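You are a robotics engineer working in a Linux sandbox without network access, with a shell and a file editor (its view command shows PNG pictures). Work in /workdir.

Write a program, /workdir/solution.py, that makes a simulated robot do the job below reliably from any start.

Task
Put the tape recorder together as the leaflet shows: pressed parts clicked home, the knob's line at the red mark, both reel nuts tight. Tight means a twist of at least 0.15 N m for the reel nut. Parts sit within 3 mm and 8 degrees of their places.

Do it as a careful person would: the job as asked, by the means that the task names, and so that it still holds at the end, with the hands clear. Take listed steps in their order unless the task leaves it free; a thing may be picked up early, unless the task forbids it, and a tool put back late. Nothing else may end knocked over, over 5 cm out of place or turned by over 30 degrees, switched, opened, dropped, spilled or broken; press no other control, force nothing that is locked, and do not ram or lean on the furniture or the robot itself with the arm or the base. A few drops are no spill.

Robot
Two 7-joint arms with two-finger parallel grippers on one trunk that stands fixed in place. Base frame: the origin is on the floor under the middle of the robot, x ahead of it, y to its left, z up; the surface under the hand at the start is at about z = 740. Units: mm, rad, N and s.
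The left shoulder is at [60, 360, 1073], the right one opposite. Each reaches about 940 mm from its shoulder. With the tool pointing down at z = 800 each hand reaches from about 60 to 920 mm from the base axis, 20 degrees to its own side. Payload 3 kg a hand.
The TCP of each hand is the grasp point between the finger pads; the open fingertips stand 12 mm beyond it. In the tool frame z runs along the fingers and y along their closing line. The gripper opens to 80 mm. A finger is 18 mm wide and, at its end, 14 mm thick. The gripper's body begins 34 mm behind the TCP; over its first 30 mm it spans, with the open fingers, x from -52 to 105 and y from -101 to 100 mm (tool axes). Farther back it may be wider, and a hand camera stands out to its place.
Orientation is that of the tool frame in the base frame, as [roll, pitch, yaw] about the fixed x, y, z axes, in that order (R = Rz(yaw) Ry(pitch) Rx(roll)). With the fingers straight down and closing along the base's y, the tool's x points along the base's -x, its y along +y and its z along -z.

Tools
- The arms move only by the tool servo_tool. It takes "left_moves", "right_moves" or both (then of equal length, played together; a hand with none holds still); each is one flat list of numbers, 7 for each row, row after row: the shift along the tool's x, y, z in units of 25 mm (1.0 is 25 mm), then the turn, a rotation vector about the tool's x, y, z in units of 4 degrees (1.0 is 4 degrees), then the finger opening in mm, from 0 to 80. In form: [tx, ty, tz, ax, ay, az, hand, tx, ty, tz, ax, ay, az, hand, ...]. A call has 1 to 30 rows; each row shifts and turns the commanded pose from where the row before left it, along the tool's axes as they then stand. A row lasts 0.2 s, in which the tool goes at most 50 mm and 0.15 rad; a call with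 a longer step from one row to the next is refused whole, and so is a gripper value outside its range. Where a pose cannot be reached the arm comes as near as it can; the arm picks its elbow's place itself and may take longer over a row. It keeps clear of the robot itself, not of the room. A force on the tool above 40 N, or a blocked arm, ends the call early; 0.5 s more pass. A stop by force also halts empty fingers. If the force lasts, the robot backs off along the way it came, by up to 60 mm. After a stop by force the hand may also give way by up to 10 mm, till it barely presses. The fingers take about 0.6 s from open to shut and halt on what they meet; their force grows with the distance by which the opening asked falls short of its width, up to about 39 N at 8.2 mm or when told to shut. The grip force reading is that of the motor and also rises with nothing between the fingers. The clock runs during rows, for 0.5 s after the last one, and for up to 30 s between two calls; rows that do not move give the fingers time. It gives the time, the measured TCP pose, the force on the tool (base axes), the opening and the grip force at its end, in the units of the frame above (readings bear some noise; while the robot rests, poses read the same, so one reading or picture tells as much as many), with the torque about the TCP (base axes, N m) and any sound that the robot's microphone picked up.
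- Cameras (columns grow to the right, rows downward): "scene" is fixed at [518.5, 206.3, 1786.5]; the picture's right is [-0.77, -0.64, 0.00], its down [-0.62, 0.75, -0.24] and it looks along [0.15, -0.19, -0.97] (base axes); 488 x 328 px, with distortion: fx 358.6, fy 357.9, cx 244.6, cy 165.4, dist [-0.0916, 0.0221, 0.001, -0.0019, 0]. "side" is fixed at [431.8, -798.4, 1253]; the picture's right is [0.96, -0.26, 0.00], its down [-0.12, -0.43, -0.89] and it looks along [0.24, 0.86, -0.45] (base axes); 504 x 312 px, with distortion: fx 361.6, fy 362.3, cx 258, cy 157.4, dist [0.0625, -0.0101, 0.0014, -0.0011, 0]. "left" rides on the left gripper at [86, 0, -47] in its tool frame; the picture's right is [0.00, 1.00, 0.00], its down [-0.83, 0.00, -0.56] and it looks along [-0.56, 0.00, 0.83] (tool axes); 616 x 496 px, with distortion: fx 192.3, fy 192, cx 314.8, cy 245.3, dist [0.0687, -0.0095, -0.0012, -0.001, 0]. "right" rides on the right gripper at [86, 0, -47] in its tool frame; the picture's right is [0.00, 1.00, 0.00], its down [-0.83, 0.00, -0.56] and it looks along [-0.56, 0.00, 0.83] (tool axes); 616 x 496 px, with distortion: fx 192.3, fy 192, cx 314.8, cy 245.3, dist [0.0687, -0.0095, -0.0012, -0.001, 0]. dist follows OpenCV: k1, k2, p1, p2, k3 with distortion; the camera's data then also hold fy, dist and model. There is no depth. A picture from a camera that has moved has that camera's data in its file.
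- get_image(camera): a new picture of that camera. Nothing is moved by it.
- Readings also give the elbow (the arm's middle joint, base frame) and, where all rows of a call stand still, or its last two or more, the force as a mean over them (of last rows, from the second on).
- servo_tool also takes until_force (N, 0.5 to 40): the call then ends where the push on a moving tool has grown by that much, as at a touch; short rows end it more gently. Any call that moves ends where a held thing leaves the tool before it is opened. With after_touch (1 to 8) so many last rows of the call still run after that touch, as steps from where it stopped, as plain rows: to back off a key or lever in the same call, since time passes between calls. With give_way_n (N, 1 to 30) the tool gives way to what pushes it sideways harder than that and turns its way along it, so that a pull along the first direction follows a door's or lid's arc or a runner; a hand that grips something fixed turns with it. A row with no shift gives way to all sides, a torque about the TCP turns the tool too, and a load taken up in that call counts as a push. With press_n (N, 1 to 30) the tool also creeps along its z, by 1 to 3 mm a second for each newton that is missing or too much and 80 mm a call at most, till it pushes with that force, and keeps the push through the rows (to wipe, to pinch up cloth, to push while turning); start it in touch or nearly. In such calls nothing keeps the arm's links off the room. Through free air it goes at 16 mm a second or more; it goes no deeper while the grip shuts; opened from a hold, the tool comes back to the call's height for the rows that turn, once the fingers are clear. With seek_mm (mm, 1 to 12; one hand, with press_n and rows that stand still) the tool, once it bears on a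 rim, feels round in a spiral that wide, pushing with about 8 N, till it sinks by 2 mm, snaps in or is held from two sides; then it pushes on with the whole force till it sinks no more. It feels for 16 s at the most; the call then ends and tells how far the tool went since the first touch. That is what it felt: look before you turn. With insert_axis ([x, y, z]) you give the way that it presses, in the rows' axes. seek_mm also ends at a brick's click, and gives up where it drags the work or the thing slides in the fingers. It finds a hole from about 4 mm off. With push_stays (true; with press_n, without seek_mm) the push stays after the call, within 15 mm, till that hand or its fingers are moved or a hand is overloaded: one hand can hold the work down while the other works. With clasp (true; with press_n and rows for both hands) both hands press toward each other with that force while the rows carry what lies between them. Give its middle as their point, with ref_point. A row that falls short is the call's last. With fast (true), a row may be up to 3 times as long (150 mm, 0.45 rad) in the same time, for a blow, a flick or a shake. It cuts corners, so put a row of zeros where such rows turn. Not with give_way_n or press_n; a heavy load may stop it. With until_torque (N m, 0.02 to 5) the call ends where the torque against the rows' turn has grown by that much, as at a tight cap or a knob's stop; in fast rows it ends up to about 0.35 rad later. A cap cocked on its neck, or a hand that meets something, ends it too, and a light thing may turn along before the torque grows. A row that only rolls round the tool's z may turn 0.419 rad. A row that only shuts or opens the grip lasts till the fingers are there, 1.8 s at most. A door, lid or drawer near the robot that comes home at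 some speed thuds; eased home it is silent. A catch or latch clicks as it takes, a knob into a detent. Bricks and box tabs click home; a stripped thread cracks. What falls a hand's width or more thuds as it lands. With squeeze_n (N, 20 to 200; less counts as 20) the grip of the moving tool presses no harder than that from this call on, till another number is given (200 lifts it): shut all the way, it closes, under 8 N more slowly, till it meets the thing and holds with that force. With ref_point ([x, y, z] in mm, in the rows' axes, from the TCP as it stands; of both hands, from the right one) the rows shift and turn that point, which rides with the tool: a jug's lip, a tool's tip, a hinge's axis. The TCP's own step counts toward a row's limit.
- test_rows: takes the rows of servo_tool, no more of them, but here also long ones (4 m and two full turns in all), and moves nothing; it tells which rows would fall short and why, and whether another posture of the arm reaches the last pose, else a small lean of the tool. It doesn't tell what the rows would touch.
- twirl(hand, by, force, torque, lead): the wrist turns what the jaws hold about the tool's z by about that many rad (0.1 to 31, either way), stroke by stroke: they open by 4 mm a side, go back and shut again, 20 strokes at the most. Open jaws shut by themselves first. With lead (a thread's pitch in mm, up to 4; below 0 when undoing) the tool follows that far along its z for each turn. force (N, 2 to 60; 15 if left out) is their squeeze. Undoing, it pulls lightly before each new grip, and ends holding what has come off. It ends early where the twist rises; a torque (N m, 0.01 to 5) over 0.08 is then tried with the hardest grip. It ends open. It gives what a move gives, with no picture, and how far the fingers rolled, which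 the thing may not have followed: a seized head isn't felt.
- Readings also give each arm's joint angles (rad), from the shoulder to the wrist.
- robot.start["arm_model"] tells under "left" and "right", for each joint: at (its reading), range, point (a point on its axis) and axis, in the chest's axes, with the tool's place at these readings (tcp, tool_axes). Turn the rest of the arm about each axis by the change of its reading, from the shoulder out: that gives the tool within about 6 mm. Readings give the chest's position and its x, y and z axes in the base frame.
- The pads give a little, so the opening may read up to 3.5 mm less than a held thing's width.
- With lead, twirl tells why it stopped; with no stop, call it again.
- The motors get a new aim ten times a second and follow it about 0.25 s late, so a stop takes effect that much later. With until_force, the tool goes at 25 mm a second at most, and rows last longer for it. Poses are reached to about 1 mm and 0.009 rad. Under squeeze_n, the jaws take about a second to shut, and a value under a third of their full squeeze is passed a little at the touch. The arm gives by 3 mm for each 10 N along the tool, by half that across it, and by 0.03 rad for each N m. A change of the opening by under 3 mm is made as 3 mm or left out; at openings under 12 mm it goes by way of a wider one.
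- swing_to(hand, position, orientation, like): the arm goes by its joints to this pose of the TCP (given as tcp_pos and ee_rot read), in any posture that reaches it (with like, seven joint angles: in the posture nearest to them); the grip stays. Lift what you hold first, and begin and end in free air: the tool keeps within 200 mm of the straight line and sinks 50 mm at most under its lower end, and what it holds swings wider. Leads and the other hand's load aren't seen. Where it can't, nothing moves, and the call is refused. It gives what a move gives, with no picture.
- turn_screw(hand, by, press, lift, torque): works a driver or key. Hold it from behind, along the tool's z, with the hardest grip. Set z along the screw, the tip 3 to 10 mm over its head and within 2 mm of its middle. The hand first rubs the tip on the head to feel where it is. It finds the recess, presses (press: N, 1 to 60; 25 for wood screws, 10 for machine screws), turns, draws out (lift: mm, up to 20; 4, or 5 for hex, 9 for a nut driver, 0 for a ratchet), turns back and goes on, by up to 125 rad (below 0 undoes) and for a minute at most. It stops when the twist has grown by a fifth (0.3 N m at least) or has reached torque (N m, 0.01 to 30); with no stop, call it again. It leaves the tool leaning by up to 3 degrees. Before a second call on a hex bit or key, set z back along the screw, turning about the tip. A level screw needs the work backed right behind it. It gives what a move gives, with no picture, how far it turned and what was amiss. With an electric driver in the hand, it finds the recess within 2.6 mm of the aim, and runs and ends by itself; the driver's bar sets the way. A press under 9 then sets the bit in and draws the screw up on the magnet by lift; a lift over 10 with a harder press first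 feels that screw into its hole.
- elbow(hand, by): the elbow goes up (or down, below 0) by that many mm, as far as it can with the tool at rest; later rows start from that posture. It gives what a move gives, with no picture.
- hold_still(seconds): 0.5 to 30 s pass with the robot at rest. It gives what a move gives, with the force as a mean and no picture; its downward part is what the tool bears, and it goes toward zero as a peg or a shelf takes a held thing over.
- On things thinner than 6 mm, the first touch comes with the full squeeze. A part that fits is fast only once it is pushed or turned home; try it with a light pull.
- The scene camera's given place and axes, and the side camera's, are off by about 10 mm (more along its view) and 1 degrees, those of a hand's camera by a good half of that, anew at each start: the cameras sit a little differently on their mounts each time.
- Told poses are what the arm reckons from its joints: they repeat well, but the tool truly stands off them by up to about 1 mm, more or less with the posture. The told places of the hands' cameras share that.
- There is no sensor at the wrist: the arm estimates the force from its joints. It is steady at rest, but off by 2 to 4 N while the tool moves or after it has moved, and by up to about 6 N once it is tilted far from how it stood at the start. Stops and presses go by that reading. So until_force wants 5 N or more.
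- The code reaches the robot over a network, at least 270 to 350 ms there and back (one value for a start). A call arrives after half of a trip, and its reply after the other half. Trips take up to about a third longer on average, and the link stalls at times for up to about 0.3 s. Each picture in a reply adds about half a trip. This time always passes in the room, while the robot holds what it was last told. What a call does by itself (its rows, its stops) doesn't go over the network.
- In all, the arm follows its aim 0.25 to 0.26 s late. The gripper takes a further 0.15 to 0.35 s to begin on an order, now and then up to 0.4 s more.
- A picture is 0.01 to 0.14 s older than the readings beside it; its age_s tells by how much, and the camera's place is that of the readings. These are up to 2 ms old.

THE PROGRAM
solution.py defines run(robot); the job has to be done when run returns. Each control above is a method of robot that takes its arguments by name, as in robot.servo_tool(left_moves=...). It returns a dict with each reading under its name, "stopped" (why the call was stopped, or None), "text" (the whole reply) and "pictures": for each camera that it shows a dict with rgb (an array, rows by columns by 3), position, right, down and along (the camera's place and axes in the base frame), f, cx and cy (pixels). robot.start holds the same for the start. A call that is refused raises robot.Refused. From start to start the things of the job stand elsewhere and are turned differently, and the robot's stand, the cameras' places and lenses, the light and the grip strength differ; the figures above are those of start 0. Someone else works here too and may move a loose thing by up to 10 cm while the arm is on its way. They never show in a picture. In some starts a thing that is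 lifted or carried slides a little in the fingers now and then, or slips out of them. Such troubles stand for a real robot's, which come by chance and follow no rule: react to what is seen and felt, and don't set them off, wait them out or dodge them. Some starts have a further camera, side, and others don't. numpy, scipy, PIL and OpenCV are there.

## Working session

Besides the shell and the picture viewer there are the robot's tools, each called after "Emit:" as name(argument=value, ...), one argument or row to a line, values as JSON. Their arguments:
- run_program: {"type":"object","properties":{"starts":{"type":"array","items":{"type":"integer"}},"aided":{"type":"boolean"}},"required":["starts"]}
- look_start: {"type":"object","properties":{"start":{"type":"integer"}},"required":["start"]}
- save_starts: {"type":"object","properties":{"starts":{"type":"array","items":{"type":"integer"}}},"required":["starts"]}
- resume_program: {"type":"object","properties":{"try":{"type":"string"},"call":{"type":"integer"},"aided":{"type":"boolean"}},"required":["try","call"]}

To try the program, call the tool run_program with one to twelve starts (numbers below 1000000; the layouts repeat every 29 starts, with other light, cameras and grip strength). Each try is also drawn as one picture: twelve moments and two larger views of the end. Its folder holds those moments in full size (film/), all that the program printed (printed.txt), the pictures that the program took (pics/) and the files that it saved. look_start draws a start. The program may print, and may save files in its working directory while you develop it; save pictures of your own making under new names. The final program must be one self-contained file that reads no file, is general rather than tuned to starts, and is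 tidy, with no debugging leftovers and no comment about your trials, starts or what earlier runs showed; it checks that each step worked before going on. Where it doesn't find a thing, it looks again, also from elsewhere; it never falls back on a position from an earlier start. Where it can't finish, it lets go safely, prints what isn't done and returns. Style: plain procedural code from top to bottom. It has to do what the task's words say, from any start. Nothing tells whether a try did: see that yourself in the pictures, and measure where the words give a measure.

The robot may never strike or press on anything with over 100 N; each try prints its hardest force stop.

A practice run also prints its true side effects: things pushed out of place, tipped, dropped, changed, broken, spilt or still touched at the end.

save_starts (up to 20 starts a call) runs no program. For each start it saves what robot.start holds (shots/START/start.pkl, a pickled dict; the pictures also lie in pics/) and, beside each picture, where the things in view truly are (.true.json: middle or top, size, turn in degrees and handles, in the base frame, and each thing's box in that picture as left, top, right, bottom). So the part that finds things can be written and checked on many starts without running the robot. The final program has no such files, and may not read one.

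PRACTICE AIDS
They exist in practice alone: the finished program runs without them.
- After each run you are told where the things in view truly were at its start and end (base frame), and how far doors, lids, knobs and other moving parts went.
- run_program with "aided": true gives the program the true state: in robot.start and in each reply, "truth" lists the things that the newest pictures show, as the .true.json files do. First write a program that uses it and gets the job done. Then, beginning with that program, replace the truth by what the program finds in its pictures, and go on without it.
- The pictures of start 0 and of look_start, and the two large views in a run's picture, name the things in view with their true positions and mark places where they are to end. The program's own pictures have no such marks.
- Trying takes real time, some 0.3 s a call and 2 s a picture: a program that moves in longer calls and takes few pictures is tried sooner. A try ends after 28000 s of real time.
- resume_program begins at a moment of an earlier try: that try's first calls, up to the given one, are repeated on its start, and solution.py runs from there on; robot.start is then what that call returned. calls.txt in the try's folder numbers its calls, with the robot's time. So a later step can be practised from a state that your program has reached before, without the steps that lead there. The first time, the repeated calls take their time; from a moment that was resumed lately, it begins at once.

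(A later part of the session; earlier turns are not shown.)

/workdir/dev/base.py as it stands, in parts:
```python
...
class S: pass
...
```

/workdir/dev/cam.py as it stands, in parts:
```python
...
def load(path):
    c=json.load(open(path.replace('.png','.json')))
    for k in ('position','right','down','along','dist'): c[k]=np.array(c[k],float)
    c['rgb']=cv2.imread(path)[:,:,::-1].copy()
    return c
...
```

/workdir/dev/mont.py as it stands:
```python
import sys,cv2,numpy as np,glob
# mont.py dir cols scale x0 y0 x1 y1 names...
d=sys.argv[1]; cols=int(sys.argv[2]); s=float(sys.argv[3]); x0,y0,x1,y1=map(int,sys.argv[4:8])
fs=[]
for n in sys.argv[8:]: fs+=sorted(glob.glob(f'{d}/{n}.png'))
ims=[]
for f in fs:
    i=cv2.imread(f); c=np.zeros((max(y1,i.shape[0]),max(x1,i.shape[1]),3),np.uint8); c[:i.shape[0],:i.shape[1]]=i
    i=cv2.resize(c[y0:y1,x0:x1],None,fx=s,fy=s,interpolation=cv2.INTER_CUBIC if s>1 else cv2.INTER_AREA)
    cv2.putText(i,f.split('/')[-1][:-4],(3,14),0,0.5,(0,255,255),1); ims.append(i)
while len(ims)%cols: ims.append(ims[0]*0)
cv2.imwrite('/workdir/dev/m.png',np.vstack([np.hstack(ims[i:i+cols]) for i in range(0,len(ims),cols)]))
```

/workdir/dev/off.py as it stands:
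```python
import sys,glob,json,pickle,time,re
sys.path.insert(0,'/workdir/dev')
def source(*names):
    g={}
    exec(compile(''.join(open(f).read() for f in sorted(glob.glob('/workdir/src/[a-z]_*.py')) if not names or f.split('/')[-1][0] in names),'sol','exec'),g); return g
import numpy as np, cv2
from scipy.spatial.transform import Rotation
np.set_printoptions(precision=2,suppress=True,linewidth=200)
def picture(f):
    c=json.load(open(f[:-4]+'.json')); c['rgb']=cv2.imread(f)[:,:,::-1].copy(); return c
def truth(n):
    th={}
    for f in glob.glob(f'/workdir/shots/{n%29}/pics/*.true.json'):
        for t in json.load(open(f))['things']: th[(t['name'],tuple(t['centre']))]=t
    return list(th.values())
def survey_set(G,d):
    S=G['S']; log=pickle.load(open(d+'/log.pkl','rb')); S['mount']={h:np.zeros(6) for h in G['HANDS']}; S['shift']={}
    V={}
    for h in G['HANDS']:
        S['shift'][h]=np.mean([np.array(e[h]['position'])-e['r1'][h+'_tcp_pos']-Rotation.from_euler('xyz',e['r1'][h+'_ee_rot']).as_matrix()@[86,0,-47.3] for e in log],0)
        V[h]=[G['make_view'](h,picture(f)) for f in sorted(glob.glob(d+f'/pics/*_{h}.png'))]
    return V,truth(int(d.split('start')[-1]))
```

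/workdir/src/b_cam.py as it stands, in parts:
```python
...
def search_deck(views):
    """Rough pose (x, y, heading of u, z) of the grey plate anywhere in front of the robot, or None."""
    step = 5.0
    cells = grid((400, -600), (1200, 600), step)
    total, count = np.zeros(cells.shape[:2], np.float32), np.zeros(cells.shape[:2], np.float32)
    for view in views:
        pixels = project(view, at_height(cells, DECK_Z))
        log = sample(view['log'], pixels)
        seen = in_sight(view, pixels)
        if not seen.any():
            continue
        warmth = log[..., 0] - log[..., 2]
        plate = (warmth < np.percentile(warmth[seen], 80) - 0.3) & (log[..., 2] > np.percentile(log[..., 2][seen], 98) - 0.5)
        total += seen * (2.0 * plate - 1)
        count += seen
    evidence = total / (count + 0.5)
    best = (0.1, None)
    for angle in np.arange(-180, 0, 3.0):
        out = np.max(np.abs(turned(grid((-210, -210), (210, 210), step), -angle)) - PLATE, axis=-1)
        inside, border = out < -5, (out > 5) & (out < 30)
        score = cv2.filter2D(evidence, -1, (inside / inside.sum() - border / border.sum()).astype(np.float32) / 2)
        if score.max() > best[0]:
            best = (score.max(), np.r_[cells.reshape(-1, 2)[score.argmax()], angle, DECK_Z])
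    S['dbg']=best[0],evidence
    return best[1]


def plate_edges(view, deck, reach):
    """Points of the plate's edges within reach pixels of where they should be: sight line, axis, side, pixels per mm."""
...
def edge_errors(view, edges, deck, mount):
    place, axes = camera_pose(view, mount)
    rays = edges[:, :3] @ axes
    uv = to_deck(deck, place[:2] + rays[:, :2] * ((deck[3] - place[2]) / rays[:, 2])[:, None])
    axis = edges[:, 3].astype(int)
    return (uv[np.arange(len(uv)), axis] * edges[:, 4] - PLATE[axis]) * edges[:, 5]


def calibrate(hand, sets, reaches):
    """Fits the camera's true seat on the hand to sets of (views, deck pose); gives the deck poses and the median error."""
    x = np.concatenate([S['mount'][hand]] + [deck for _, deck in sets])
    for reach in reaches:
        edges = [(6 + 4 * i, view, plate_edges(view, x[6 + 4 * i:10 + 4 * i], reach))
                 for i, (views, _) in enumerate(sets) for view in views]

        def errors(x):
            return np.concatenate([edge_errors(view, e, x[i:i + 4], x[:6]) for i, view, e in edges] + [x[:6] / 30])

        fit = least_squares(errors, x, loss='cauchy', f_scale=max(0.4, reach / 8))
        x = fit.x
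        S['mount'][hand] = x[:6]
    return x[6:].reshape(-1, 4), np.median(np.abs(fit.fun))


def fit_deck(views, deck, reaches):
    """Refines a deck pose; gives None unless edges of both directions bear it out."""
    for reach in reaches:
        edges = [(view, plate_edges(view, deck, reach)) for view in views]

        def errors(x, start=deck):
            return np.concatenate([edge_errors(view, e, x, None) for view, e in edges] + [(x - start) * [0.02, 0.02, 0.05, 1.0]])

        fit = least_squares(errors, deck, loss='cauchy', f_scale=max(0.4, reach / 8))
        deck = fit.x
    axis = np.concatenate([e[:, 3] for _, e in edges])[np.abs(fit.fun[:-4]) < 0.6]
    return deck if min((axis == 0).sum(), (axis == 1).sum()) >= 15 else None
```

View /workdir/dev/m.png

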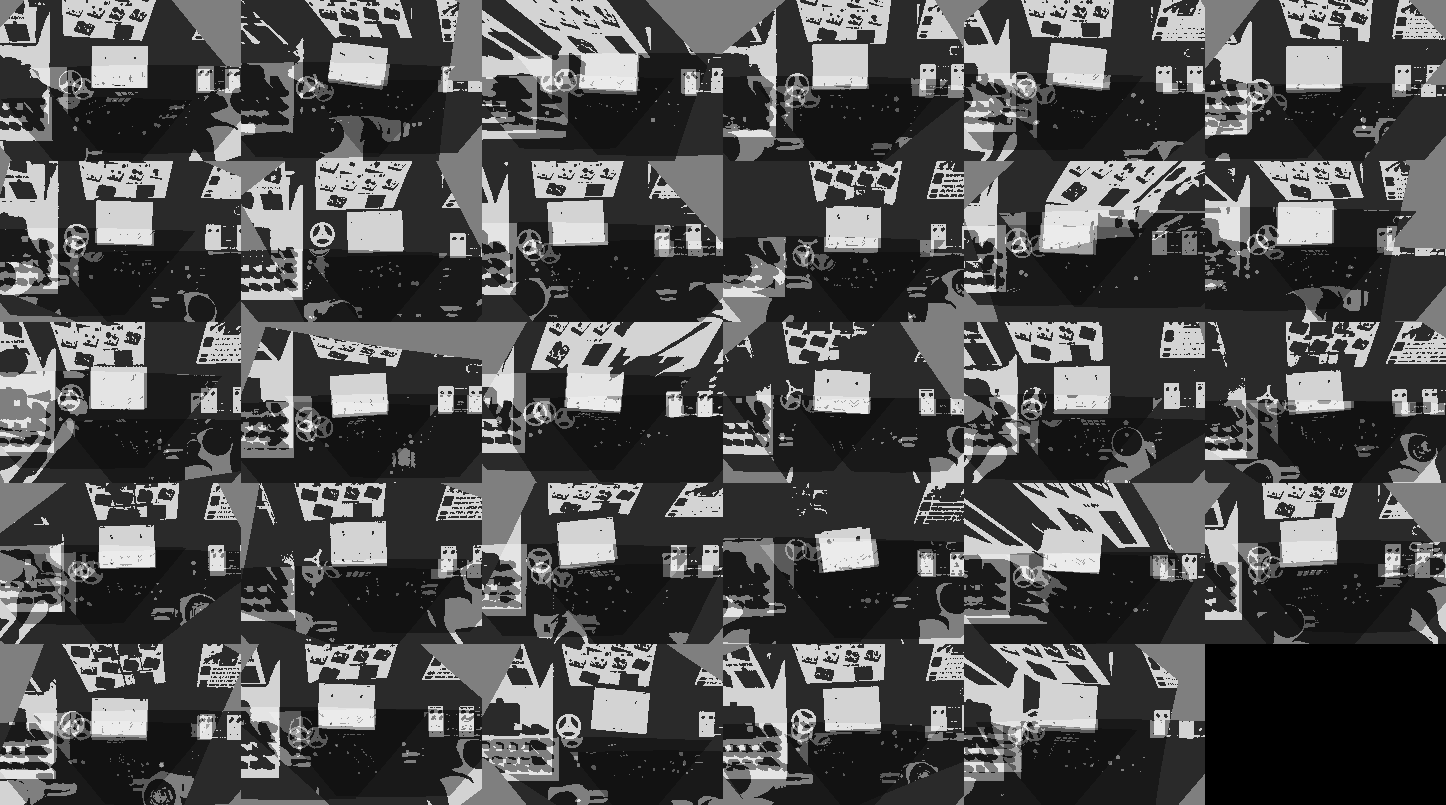

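```bash
cd /workdir; sed -i "s/    S\['dbg'\]=best\[0\],evidence//; s/best = (0.1, None)/best = (0.35, None)/" src/b_cam.py; python - <<'E'
s=open('/workdir/src/b_cam.py').read()
s=s.replace("\n\n    return best[1]","\n    return best[1]")
open('/workdir/src/b_cam.py','w').write(s)
E
cat > dev/v1.py <<'E'
from off import *
G=source('a','b'); S=G['S']; out={}
for d in sorted(glob.glob('/workdir/runs/017_*')):
    V,T=survey_set(G,d); t=[t for t in T if t['name']=='tape recorder'][0]; t0=time.time()
    print(d[-8:],t['centre'],t['yaw'])
    ds={}
    for h in V:
        deck=G['search_deck'](V[h])
        q,e=G['calibrate'](h,[(V[h],deck)],(18,8,3,2)); ds[h]=q[0]; print('   ',h[0],deck[:3],S['mount'][h],q[0],'err %.2f'%e,'t %.1f'%(time.time()-t0))
    out[d]=(dict(S['mount']),ds)
pickle.dump(out,open('/workdir/dev/cal017.pkl','wb'))
E
cd dev; python v1.py; python -c "
from off import *
print([t for t in truth(1) if t['name'] in('tape recorder','cap')])"
```

```text
7_start1 [883.0, 26.0, 792.0] -97.0
    l [880.  20. -90.] [ 4.63  0.77 -0.   -0.76  0.56 -0.07] [882.09  26.7  -97.54 832.28] err 0.11 t 0.4
    r [885.  25. -96.] [-0.41 -3.27 -0.11  0.72 -0.19  0.35] [883.05  26.53 -97.29 812.7 ] err 0.08 t 0.8
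_start10 [851.0, 79.0, 792.0] -93.0
    l [845.  90. -90.] [ 1.84 -5.74 14.5   0.08 -1.58 -0.58] [850.92  79.66 -92.61 792.53] err 0.08 t 0.4
    r [845.  75. -90.] [  0.48 -24.55  38.52  -0.67  -0.19  -0.21] [851.46  78.21 -92.79 764.86] err 0.14 t 0.8
_start19 [899.0, 19.0, 792.0] -90.0
    l [890.  30. -90.] [ 1.31 -2.86  5.43 -0.64 -0.29  0.65] [898.02  20.66 -89.73 803.35] err 0.09 t 0.3
    r [890.  10. -90.] [ 1.09 -7.34  3.51 -0.3  -0.74 -0.09] [898.46  18.07 -89.75 797.68] err 0.08 t 0.6
_start21 [877.0, -24.0, 792.0] -83.0
    l [875. -25. -84.] [ 1.55 -1.96 -2.56 -1.2   0.06  1.52] [877.22 -24.05 -83.02 814.4 ] err 0.07 t 0.3
    r [870. -30. -84.] [ -0.71  16.16 -25.04  -0.16  -0.07  -0.58] [876.44 -23.77 -82.86 837.12] err 0.12 t 0.7
_start22 [867.0, 68.0, 792.0] -93.0
    l [860.  70. -90.] [ 0.49  7.88 -4.92 -0.9   0.75  0.48] [866.89  69.22 -92.84 827.38] err 0.13 t 0.4
    r [865.  55. -90.] [ 3.05 -7.89  8.33 -1.14 -0.09 -0.54] [867.04  67.63 -92.91 797.94] err 0.09 t 0.9
_start25 [880.0, 72.0, 792.0] -92.0
    l [880.  70. -93.] [-7.68  3.32  5.42 -0.53 -0.36  0.37] [879.16  71.12 -92.2  820.73] err 0.08 t 0.4
    r [880.  65. -93.] [ 5.58  4.08 -2.35  0.02  0.01 -0.64] [879.1   71.82 -91.68 817.23] err 0.08 t 0.8
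_start26 [872.0, -93.0, 792.0] -95.0
    l [870. -95. -96.] [  2.04  12.66 -13.53   1.26   0.8   -0.33] [871.85 -92.91 -94.58 829.59] err 0.08 t 0.3
    r [870. -95. -96.] [ -5.3  -28.17  46.4    0.76   0.75   0.01] [872.17 -93.3  -94.58 758.91] err 0.09 t 0.7
_start27 [873.0, -44.0, 792.0] -89.0
    l [865. -40. -90.] [ 3.13 -6.95  3.31 -0.3   0.3  -0.1 ] [872.96 -43.91 -88.76 803.02] err 0.09 t 0.3
    r [860. -55. -90.] [-0.88  0.96 -6.75 -0.45 -0.31  0.16] [872.42 -43.98 -88.74 807.46] err 0.10 t 0.6
7_start3 [871.0, 13.0, 792.0] -90.0
    l [865.  25. -90.] [ 0.44  3.34 -3.84 -1.18 -0.96  0.29] [870.8   13.24 -89.72 814.46] err 0.08 t 0.4
    r [865.   0. -90.] [-0.72 -5.22 10.99 -0.59 -0.5  -1.28] [870.    13.51 -89.59 793.39] err 0.09 t 0.7
7_start5 [864.0, 65.0, 792.0] -89.0
    l [855.  65. -90.] [ 2.34  6.09 -5.36 -0.41  0.94  1.11] [863.14  64.39 -89.35 817.81] err 0.10 t 0.4
    r [850.  50. -90.] [ -7.22  54.37 -71.73  -1.35   0.7    0.38] [863.57  65.42 -89.3  900.22] err 0.08 t 0.8
7_start7 [879.0, -55.0, 792.0] 92.0
    l [870. -50. -90.] [-1.59  6.03  1.81 -0.7  -0.91  0.61] [878.87 -54.53 -88.16 812.01] err 0.08 t 0.4
    r [880. -65. -90.] [ 1.02  1.76 -2.74  0.21  0.69  0.04] [880.02 -54.6  -88.23 820.02] err 0.08 t 0.8
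7_start8 [894.0, 115.0, 792.0] -88.0
    l [880. 115. -90.] [ 2.31 -7.92 15.43 -1.02  0.18 -0.82] [892.61 114.49 -88.57 795.91] err 0.08 t 0.4
    r [885. 110. -90.] [ 0.14 -0.38 -0.21 -0.75 -1.69  0.37] [893.51 114.07 -88.52 808.09] err 0.10 t 0.7
[{'name': 'tape recorder', 'centre': [883.0, 26.0, 792.0], 'size': [290.0, 220.0, 104.0], 'yaw': -97.0, 'tilt': 0, 'foot_top_z': [740.0, 844.0], 'box': [141, 248, 295, 340]}]
```

```bash
cd /workdir/dev; python -c "
from off import *
print([[t['foot_top_z'] for t in truth(n) if t['name']=='tape recorder'][0] for n in range(29)])
print([pickle.load(open(f'/workdir/shots/{n}/start.pkl','rb'))['chest position'] for n in range(29)])
print(sorted(set(t['name'] for n in range(29) for t in truth(n))))
st=pickle.load(open(f'/workdir/shots/3/start.pkl','rb')); print(st.keys()); print(st['text'])
"; cd ..; python - <<'E'
s=open('src/b_cam.py').read()
old=s[s.index('def calibrate'):]
new='''def calibrate(hand, sets, reaches):
    """Fits the camera's true seat on the hand to sets of (views, deck pose); gives the deck poses and the median error."""
    x = np.concatenate([S['mount'][hand]] + [deck for _, deck in sets])
    for reach in reaches:
        edges = [(6 + 3 * i, view, plate_edges(view, x[6 + 3 * i:9 + 3 * i], reach))
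                 for i, (views, _) in enumerate(sets) for view in views]

        def errors(x):
            return np.concatenate([edge_errors(view, e, x[i:i + 3], x[:6]) for i, view, e in edges] + [x[:6] / 30])

        fit = least_squares(errors, x, loss='cauchy', f_scale=max(0.4, reach / 8))
        x = fit.x
        S['mount'][hand] = x[:6]
    return x[6:].reshape(-1, 3), np.median(np.abs(fit.fun))


def fit_deck(views, deck, reaches):
    """Refines a deck pose; gives None unless edges of both directions bear it out."""
    for reach in reaches:
        edges = [(view, plate_edges(view, deck, reach)) for view in views]

        def errors(x, start=deck):
            return np.concatenate([edge_errors(view, e, x, None) for view, e in edges] + [(x - start) * [0.02, 0.02, 0.05]])

        fit = least_squares(errors, deck, loss='cauchy', f_scale=max(0.4, reach / 8))
        deck = fit.x
    axis = np.concatenate([e[:, 3] for _, e in edges])[np.abs(fit.fun[:-3]) < 0.6]
    return deck if min((axis == 0).sum(), (axis == 1).sum()) >= 15 else None
'''
s=s.replace(old,new).replace('deck[3]','DECK_Z').replace(', angle, DECK_Z])',', angle])').replace('(x, y, heading of u, z)','(x, y, heading of u)')
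open('src/b_cam.py','w').write(s)
E
cd dev; python v1.py
```

```text
[[740.0, 844.0], [740.0, 844.0], [740.0, 844.0], [740.0, 844.0], [740.0, 844.0], [740.0, 844.0], [740.0, 844.0], [740.0, 844.0], [740.0, 844.0], [740.0, 844.0], [740.0, 844.0], [740.0, 844.0], [740.0, 844.0], [740.0, 844.0], [740.0, 844.0], [740.0, 844.0], [740.0, 844.0], [740.0, 844.0], [740.0, 844.0], [740.0, 844.0], [740.0, 844.0], [740.0, 844.0], [740.0, 844.0], [740.0, 844.0], [740.0, 844.0], [740.0, 844.0], [740.0, 844.0], [740.0, 844.0], [740.0, 844.0]]
[[0.1, -0.0, 1072.9], [0.0, 0.1, 1073.0], [0.0, 0.0, 1073.0], [-0.1, 0.0, 1072.9], [-0.1, -0.2, 1073.0], [-0.0, 0.1, 1073.0], [0.0, 0.0, 1072.9], [0.0, 0.0, 1073.2], [-0.1, 0.0, 1073.0], [0.1, -0.0, 1072.8], [-0.0, 0.1, 1073.0], [-0.1, -0.1, 1073.0], [-0.1, 0.1, 1073.0], [0.0, 0.1, 1073.0], [0.1, -0.1, 1073.0], [-0.0, 0.0, 1072.9], [-0.0, 0.1, 1072.9], [0.0, 0.0, 1073.0], [-0.1, -0.0, 1072.9], [-0.0, -0.1, 1073.0], [-0.1, -0.1, 1073.0], [-0.0, -0.1, 1073.0], [0.1, 0.0, 1073.0], [0.1, -0.0, 1073.0], [-0.0, 0.0, 1072.8], [0.1, 0.1, 1072.8], [-0.0, 0.2, 1073.0], [0.1, 0.3, 1073.0], [0.1, -0.1, 1073.0]]
['empty reel', 'full reel', 'guide roller', 'head block', 'head cover', 'pinch roller', 'reel nut', 'reel platter', 'roller cap', 'speed knob', 'tape recorder']
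dict_keys(['stopped', 'text', 'time', 'left_tcp_pos', 'left_ee_rot', 'left_force', 'left_ft_torque', 'left_grip_width', 'left_grip_force', 'left_joint angles', 'left_elbow', 'right_tcp_pos', 'right_ee_rot', 'right_force', 'right_ft_torque', 'right_grip_width', 'right_grip_force', 'right_joint angles', 'right_elbow', 'chest position', 'chest axes', 'pictures', 'arm_model'])
time: 0.0
left_tcp_pos: [502.6, 196.8, 1096.2]
left_ee_rot: [-3.142, 0.0, -3.141]
left_force: [0.0, 0.0, 0.0]
left_ft_torque: [0.0, 0.0, 0.0]
left_grip_width: 80.1
left_grip_force: 0.0
left_joint angles: [0.204, -0.25, 0.14, 2.278, 0.038, 1.112, 0.323]
left_elbow: [59.0, 348.9, 1399.0]
right_tcp_pos: [482.3, -230.1, 1076.4]
right_ee_rot: [3.141, 0.0, 3.14]
right_force: [0.0, 0.0, 0.0]
right_ft_torque: [0.0, 0.0, 0.0]
right_grip_width: 80.1
right_grip_force: 0.1
right_joint angles: [0.145, -0.325, 0.145, 2.402, 0.052, 1.063, 0.258]
right_elbow: [35.0, -352.1, 1398.9]
chest position: [-0.1, 0.0, 1072.9]
chest axes: [[1.0, -0.0004, 0.0], [0.0004, 1.0, 0.0], [0.0, 0.0, 1.0]]
7_start1 [883.0, 26.0, 792.0] -97.0
    l [880.  20. -90.] [  4.61 -10.67  16.84  -0.76   0.58  -0.13] [882.17  26.88 -97.51] err 0.12 t 0.3
    r [885.  25. -96.] [-0.41 -3.68  0.47  0.72 -0.19  0.34] [883.03  26.54 -97.28] err 0.07 t 0.7
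_start10 [851.0, 79.0, 792.0] -93.0
    l [845.  90. -90.] [ 1.82  5.29 -1.61  0.12 -1.57 -0.6 ] [850.98  79.72 -92.59] err 0.09 t 0.3
    r [845.  75. -90.] [ 0.51  1.8  -0.39 -0.74 -0.19 -0.24] [851.48  78.28 -92.78] err 0.14 t 0.7
_start19 [899.0, 19.0, 792.0] -90.0
    l [890.  30. -90.] [ 1.29  2.   -1.74 -0.64 -0.27  0.65] [898.07  20.7  -89.73] err 0.09 t 0.3
    r [890.  10. -90.] [ 1.05  0.68 -8.34 -0.31 -0.74 -0.08] [898.51  18.05 -89.74] err 0.08 t 0.6
_start21 [877.0, -24.0, 792.0] -83.0
    l [875. -25. -84.] [ 1.56 -3.31 -0.55 -1.2   0.06  1.51] [877.24 -24.03 -83.01] err 0.07 t 0.3
    r [870. -30. -84.] [-0.75  2.01 -4.26 -0.16 -0.08 -0.55] [876.47 -23.9  -82.88] err 0.11 t 0.7
_start22 [867.0, 68.0, 792.0] -93.0
    l [860.  70. -90.] [ 0.49 -0.72  7.8  -0.89  0.74  0.49] [866.86  69.18 -92.85] err 0.13 t 0.3
    r [865.  55. -90.] [ 3.06  0.02 -3.33 -1.13 -0.12 -0.49] [867.19  67.52 -92.94] err 0.09 t 0.7
_start25 [880.0, 72.0, 792.0] -92.0
    l [880.  70. -93.] [-7.66 -1.59 12.7  -0.54 -0.38  0.39] [879.09  71.09 -92.21] err 0.08 t 0.3
    r [880.  65. -93.] [ 5.58  1.16  1.97  0.02  0.01 -0.64] [879.1   71.82 -91.68] err 0.08 t 0.6
_start26 [872.0, -93.0, 792.0] -95.0
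    l [870. -95. -96.] [ 1.92  2.84  0.99  1.31  0.87 -0.43] [872.08 -92.71 -94.51] err 0.09 t 0.3
    r [870. -95. -96.] [-5.23  1.42  2.46  0.68  0.66  0.19] [872.56 -93.57 -94.68] err 0.10 t 0.6
_start27 [873.0, -44.0, 792.0] -89.0
    l [865. -40. -90.] [ 3.11 -1.92 -4.12 -0.31  0.31 -0.12] [873.02 -43.87 -88.75] err 0.09 t 0.3
    r [860. -55. -90.] [ -0.91   3.5  -10.48  -0.45  -0.29   0.12] [872.34 -43.93 -88.72] err 0.10 t 0.6
7_start3 [871.0, 13.0, 792.0] -90.0
    l [865.  25. -90.] [ 0.43  1.97 -1.8  -1.18 -0.96  0.29] [870.81  13.24 -89.72] err 0.08 t 0.3
    r [865.   0. -90.] [-0.75  5.24 -4.47 -0.59 -0.5  -1.26] [870.07  13.5  -89.6 ] err 0.09 t 0.6
7_start5 [864.0, 65.0, 792.0] -89.0
    l [855.  65. -90.] [ 2.34  2.8  -0.54 -0.42  0.94  1.13] [863.1   64.38 -89.36] err 0.11 t 0.3
    r [850.  50. -90.] [-7.15  4.73  1.41 -1.41  0.72  0.31] [863.32  65.5  -89.27] err 0.09 t 0.7
7_start7 [879.0, -55.0, 792.0] 92.0
    l [870. -50. -90.] [-1.6   6.03  1.81 -0.7  -0.9   0.61] [878.88 -54.53 -88.16] err 0.08 t 0.3
    r [880. -65. -90.] [ 1.02 -2.7   3.91  0.22  0.69  0.03] [880.01 -54.56 -88.23] err 0.08 t 0.6
7_start8 [894.0, 115.0, 792.0] -88.0
    l [880. 115. -90.] [ 2.32  1.12  2.08 -1.02  0.17 -0.79] [892.64 114.42 -88.59] err 0.08 t 0.3
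    r [885. 110. -90.] [ 0.15  1.84 -3.44 -0.74 -1.7   0.39] [893.55 114.04 -88.53] err 0.10 t 0.7
```

```bash
cd /workdir; for r in 010 012 013 014 015 016; do echo $r $(ls runs/${r}_start0/pics/*.png | sed 's/.*\///; s/.png//' | tr '\n' ' '); done; python dev/mont.py runs/015_start0/pics 7 1.1 215 200 415 400 '*_left' '*_right'
```

```text
010 181_left 186_right 188_right 190_right 198_left 206_right 211_right 213_right 215_right
012 177_left 180_left 182_left 201_left 210_left 212_left 214_left 231_left 240_left 244_right 246_right 261_right 270_right
013 177_left 180_left 182_left 188_left 193_right 195_right 197_right 206_right 209_right 215_right 220_left 222_left 224_left
014 177_left 180_left 182_left 197_left 205_left 212_left 214_left 216_left 223_left 229_left 236_left 239_right 241_right 248_right 256_right 262_right
015 263_right 267_left 269_left 275_left 280_left 287_left 289_left 291_left 297_left 301_left 308_left 310_left 312_left 322_left 327_left 333_left 336_right 338_right 344_right 349_right 354_right 356_right 358_right 369_right 374_right 380_right 383_right 385_right 393_right 398_right 405_right 407_right 409_right 416_right 423_right 429_right
016 430_right 437_left 439_left 444_left 446_left 448_left 455_left 457_left 462_left 464_left 469_left 472_right 474_right 488_right 490_right 493_right 495_right 498_right
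```

View /workdir/dev/m.png

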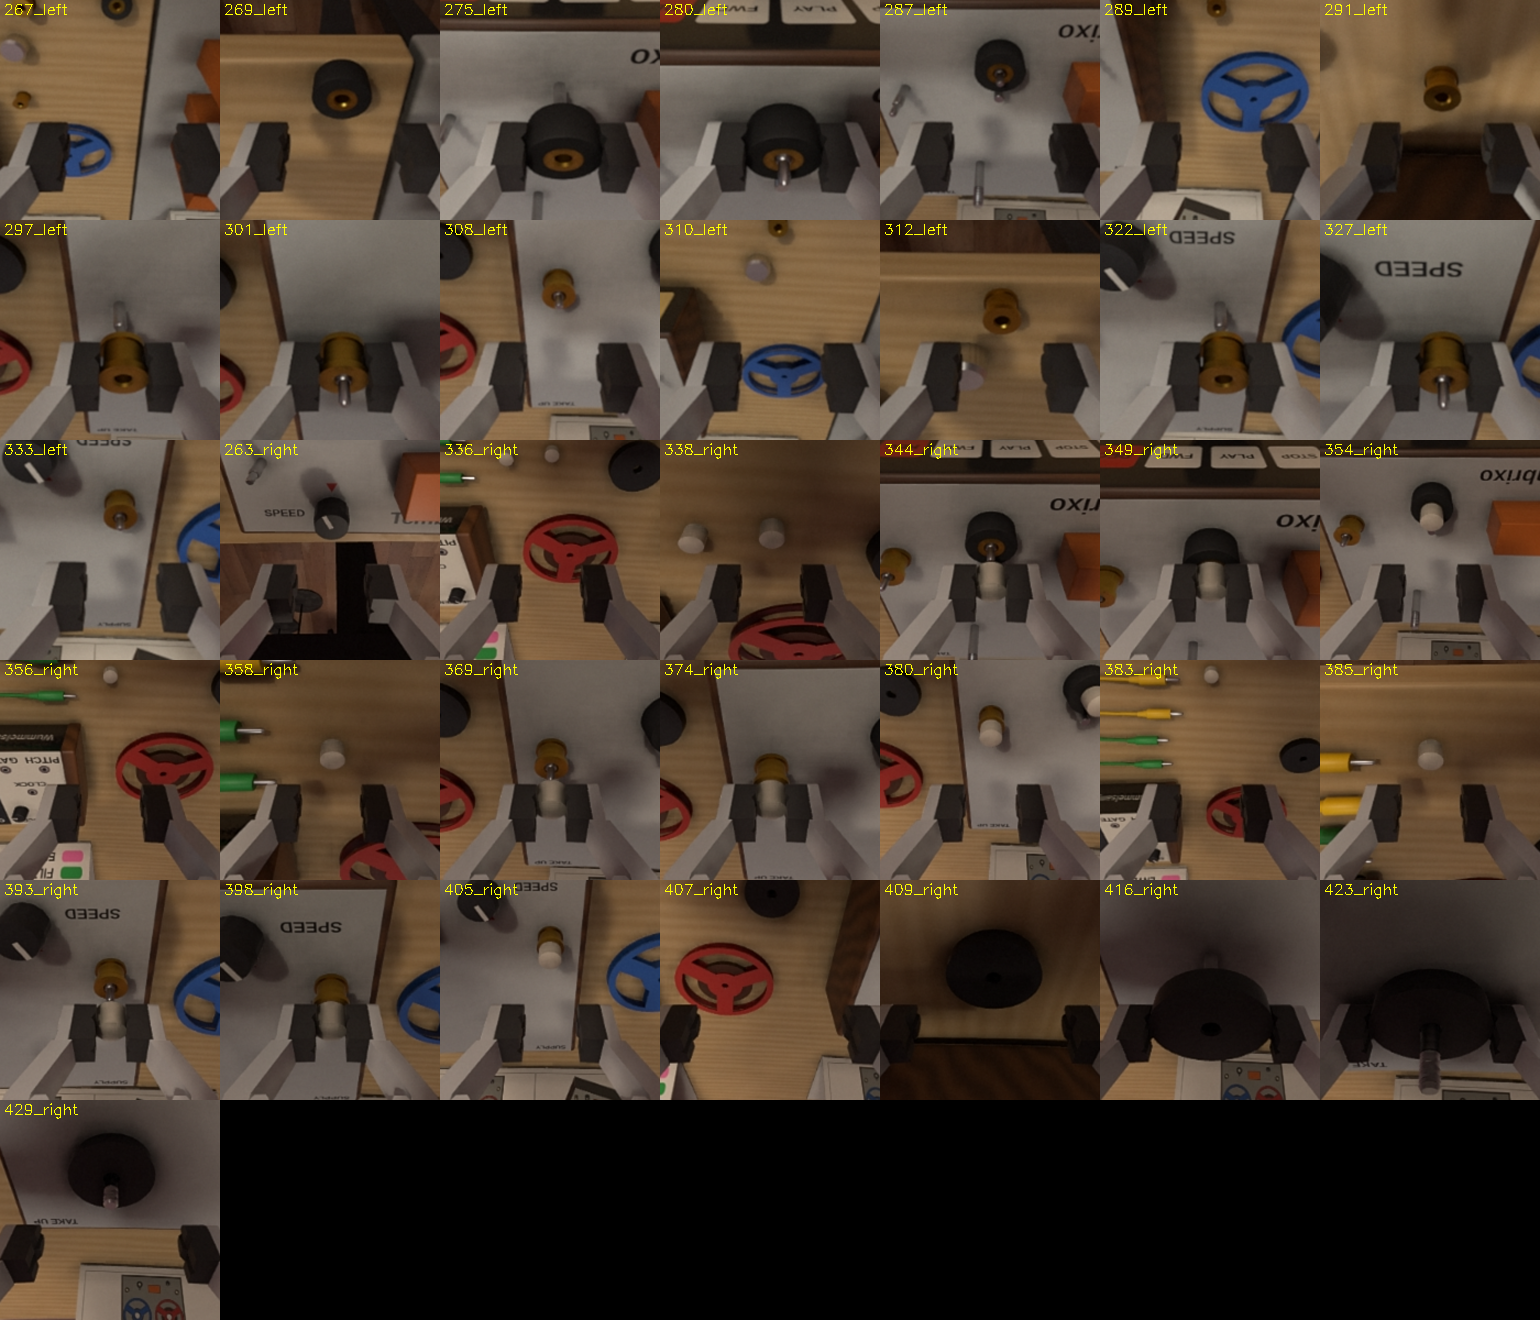

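```bash
cd /workdir/dev; cat >> off.py <<'E'
def calibrated(G,d):
    V,T=survey_set(G,d); mount,ds=pickle.load(open('/workdir/dev/cal017.pkl','rb'))[d]; G['S']['mount']=mount
    G['S']['cast']={h:np.zeros(3) for h in V}
    return V,T,ds
E
cat > q.py <<'E'
from off import *
G=source('a','b'); S=G['S']; D={}
R={'empty reel':(12,11.5),'full reel':(12,11.5),'guide roller':(6.5,14),'head block':(0,19),'head cover':(8,24),'pinch roller':(11,14),'reel nut':(7,16),'reel platter':(16,10),'roller cap':(3,11.5),'speed knob':(7,16)}
for d in sorted(glob.glob('/workdir/runs/017_*')):
    V,T,ds=calibrated(G,d)
    for h in V:
        P=[]
        for v in V[h]:
            px=G['project'](v,G['at_height'](G['from_deck'](ds[h],G['grid']((-120,-90),(120,90),10).reshape(-1,2)),812)); P.append(G['sample'](v['log'],px)[G['in_sight'](v,px)])
        P=np.concatenate(P); cast=np.median(P-P[:,1:2],0)+np.percentile(P[:,1],75)
        for t in T:
            if t['name'] not in R: continue
            r,z=R[t['name']]; ring=np.array([G['heading'](a) for a in range(0,360,30)]); c=np.array(t['centre'][:2])
            for v in V[h]:
                px=G['project'](v,G['at_height'](c+ring*r,740+z))
                if not G['in_sight'](v,px).all() or np.linalg.norm(v['told'][:2]-c)>260: continue
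                col=np.median(G['sample'](v['log'],px),0)-cast
                px=G['project'](v,G['at_height'](c+ring*(t['size'][0]/2+16),740)); w=np.median(G['sample'](v['log'],px),0)-cast
                D.setdefault(t['name'],[]).append([col[0]-col[1],col[1]-col[2],col[1]-w[1],col[1],col[0]-col[1]-w[0]+w[1],col[1]-col[2]-w[1]+w[2]]); D.setdefault('wood',[]).append([w[0]-w[1],w[1]-w[2],0,w[1],0,0])
for k,v in D.items():
    v=np.array(v); print('%-13s'%k,len(v),*[n+str(np.percentile(v[:,i],[2,20,50,80,98])) for i,n in enumerate(['a','b','dL','L'])])
E
python q.py
```

```text
guide roller  148 a[0.02 0.21 0.26 0.29 0.37] b[0.26 0.75 0.85 0.96 1.08] dL[-0.83 -0.42 -0.21  0.25  0.58] L[-1.33 -0.77 -0.47 -0.01  0.42]
wood          1004 a[0.14 0.16 0.18 0.19 0.26] b[0.23 0.27 0.3  0.32 0.36] dL[0. 0. 0. 0. 0.] L[-1.05 -0.5  -0.28 -0.18  0.  ]
empty reel    47 a[-0.6  -0.56 -0.51 -0.37 -0.24] b[-0.59 -0.58 -0.56 -0.5  -0.41] dL[-0.58 -0.47 -0.43 -0.37 -0.16] L[-0.93 -0.83 -0.73 -0.63 -0.45]
pinch roller  66 a[0.02 0.04 0.07 0.12 0.17] b[-0.01  0.04  0.09  0.18  0.3 ] dL[-1.12 -1.05 -1.   -0.92 -0.81] L[-1.64 -1.44 -1.28 -1.15 -0.97]
reel nut      144 a[-0.06 -0.    0.02  0.05  0.14] b[-0.08 -0.03 -0.02  0.    0.02] dL[-0.27 -0.03  0.18  0.54  0.85] L[-1.04 -0.41 -0.12  0.24  0.58]
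roller cap    212 a[0.03 0.04 0.04 0.06 0.14] b[0.05 0.06 0.07 0.08 0.1 ] dL[0.2  0.28 0.32 0.35 0.42] L[-0.81 -0.19  0.05  0.17  0.35]
head block    75 a[-0.68 -0.55 -0.46 -0.38 -0.26] b[0.19 0.26 0.33 0.38 0.45] dL[-0.41 -0.33 -0.27 -0.2   0.02] L[-1.08 -0.74 -0.59 -0.47 -0.33]
reel platter  136 a[-0.    0.01  0.02  0.03  0.09] b[-0.04 -0.03 -0.02 -0.01  0.  ] dL[-1.25 -1.   -0.86 -0.77 -0.63] L[-2.11 -1.51 -1.14 -0.99 -0.8 ]
full reel     40 a[0.31 0.66 1.12 1.15 1.19] b[-0.01  0.02  0.08  0.1   0.13] dL[-1.3  -1.   -0.93 -0.31  0.04] L[-1.72 -1.22 -1.14 -0.64 -0.21]
head cover    73 a[0.48 0.57 0.6  0.64 0.7 ] b[0.35 0.52 0.7  0.88 0.96] dL[-0.43 -0.29 -0.23 -0.15 -0.09] L[-1.36 -0.97 -0.62 -0.47 -0.34]
speed knob    63 a[-0.01  0.03  0.07  0.11  0.18] b[-0.03 -0.    0.03  0.1   0.2 ] dL[-1.2  -1.02 -0.89 -0.75 -0.6 ] L[-2.19 -1.64 -1.3  -1.08 -0.8 ]
```

```bash
cd /workdir; python dev/mont.py runs/014_start0/pics 6 1.2 215 200 415 400 '*_left' '*_right'; cp dev/m.png dev/m2.png; python dev/mont.py runs/016_start0/pics 6 0.8 165 150 465 420 '*_left' '*_right'; python -c "
import cv2,numpy as np
a=cv2.imread('/workdir/dev/m2.png');b=cv2.imread('/workdir/dev/m.png'); m=np.vstack([a,b]); cv2.imwrite('/workdir/dev/m.png',(255*(m/255.)**0.7).astype(np.uint8))"
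```

```text
(no output)
```

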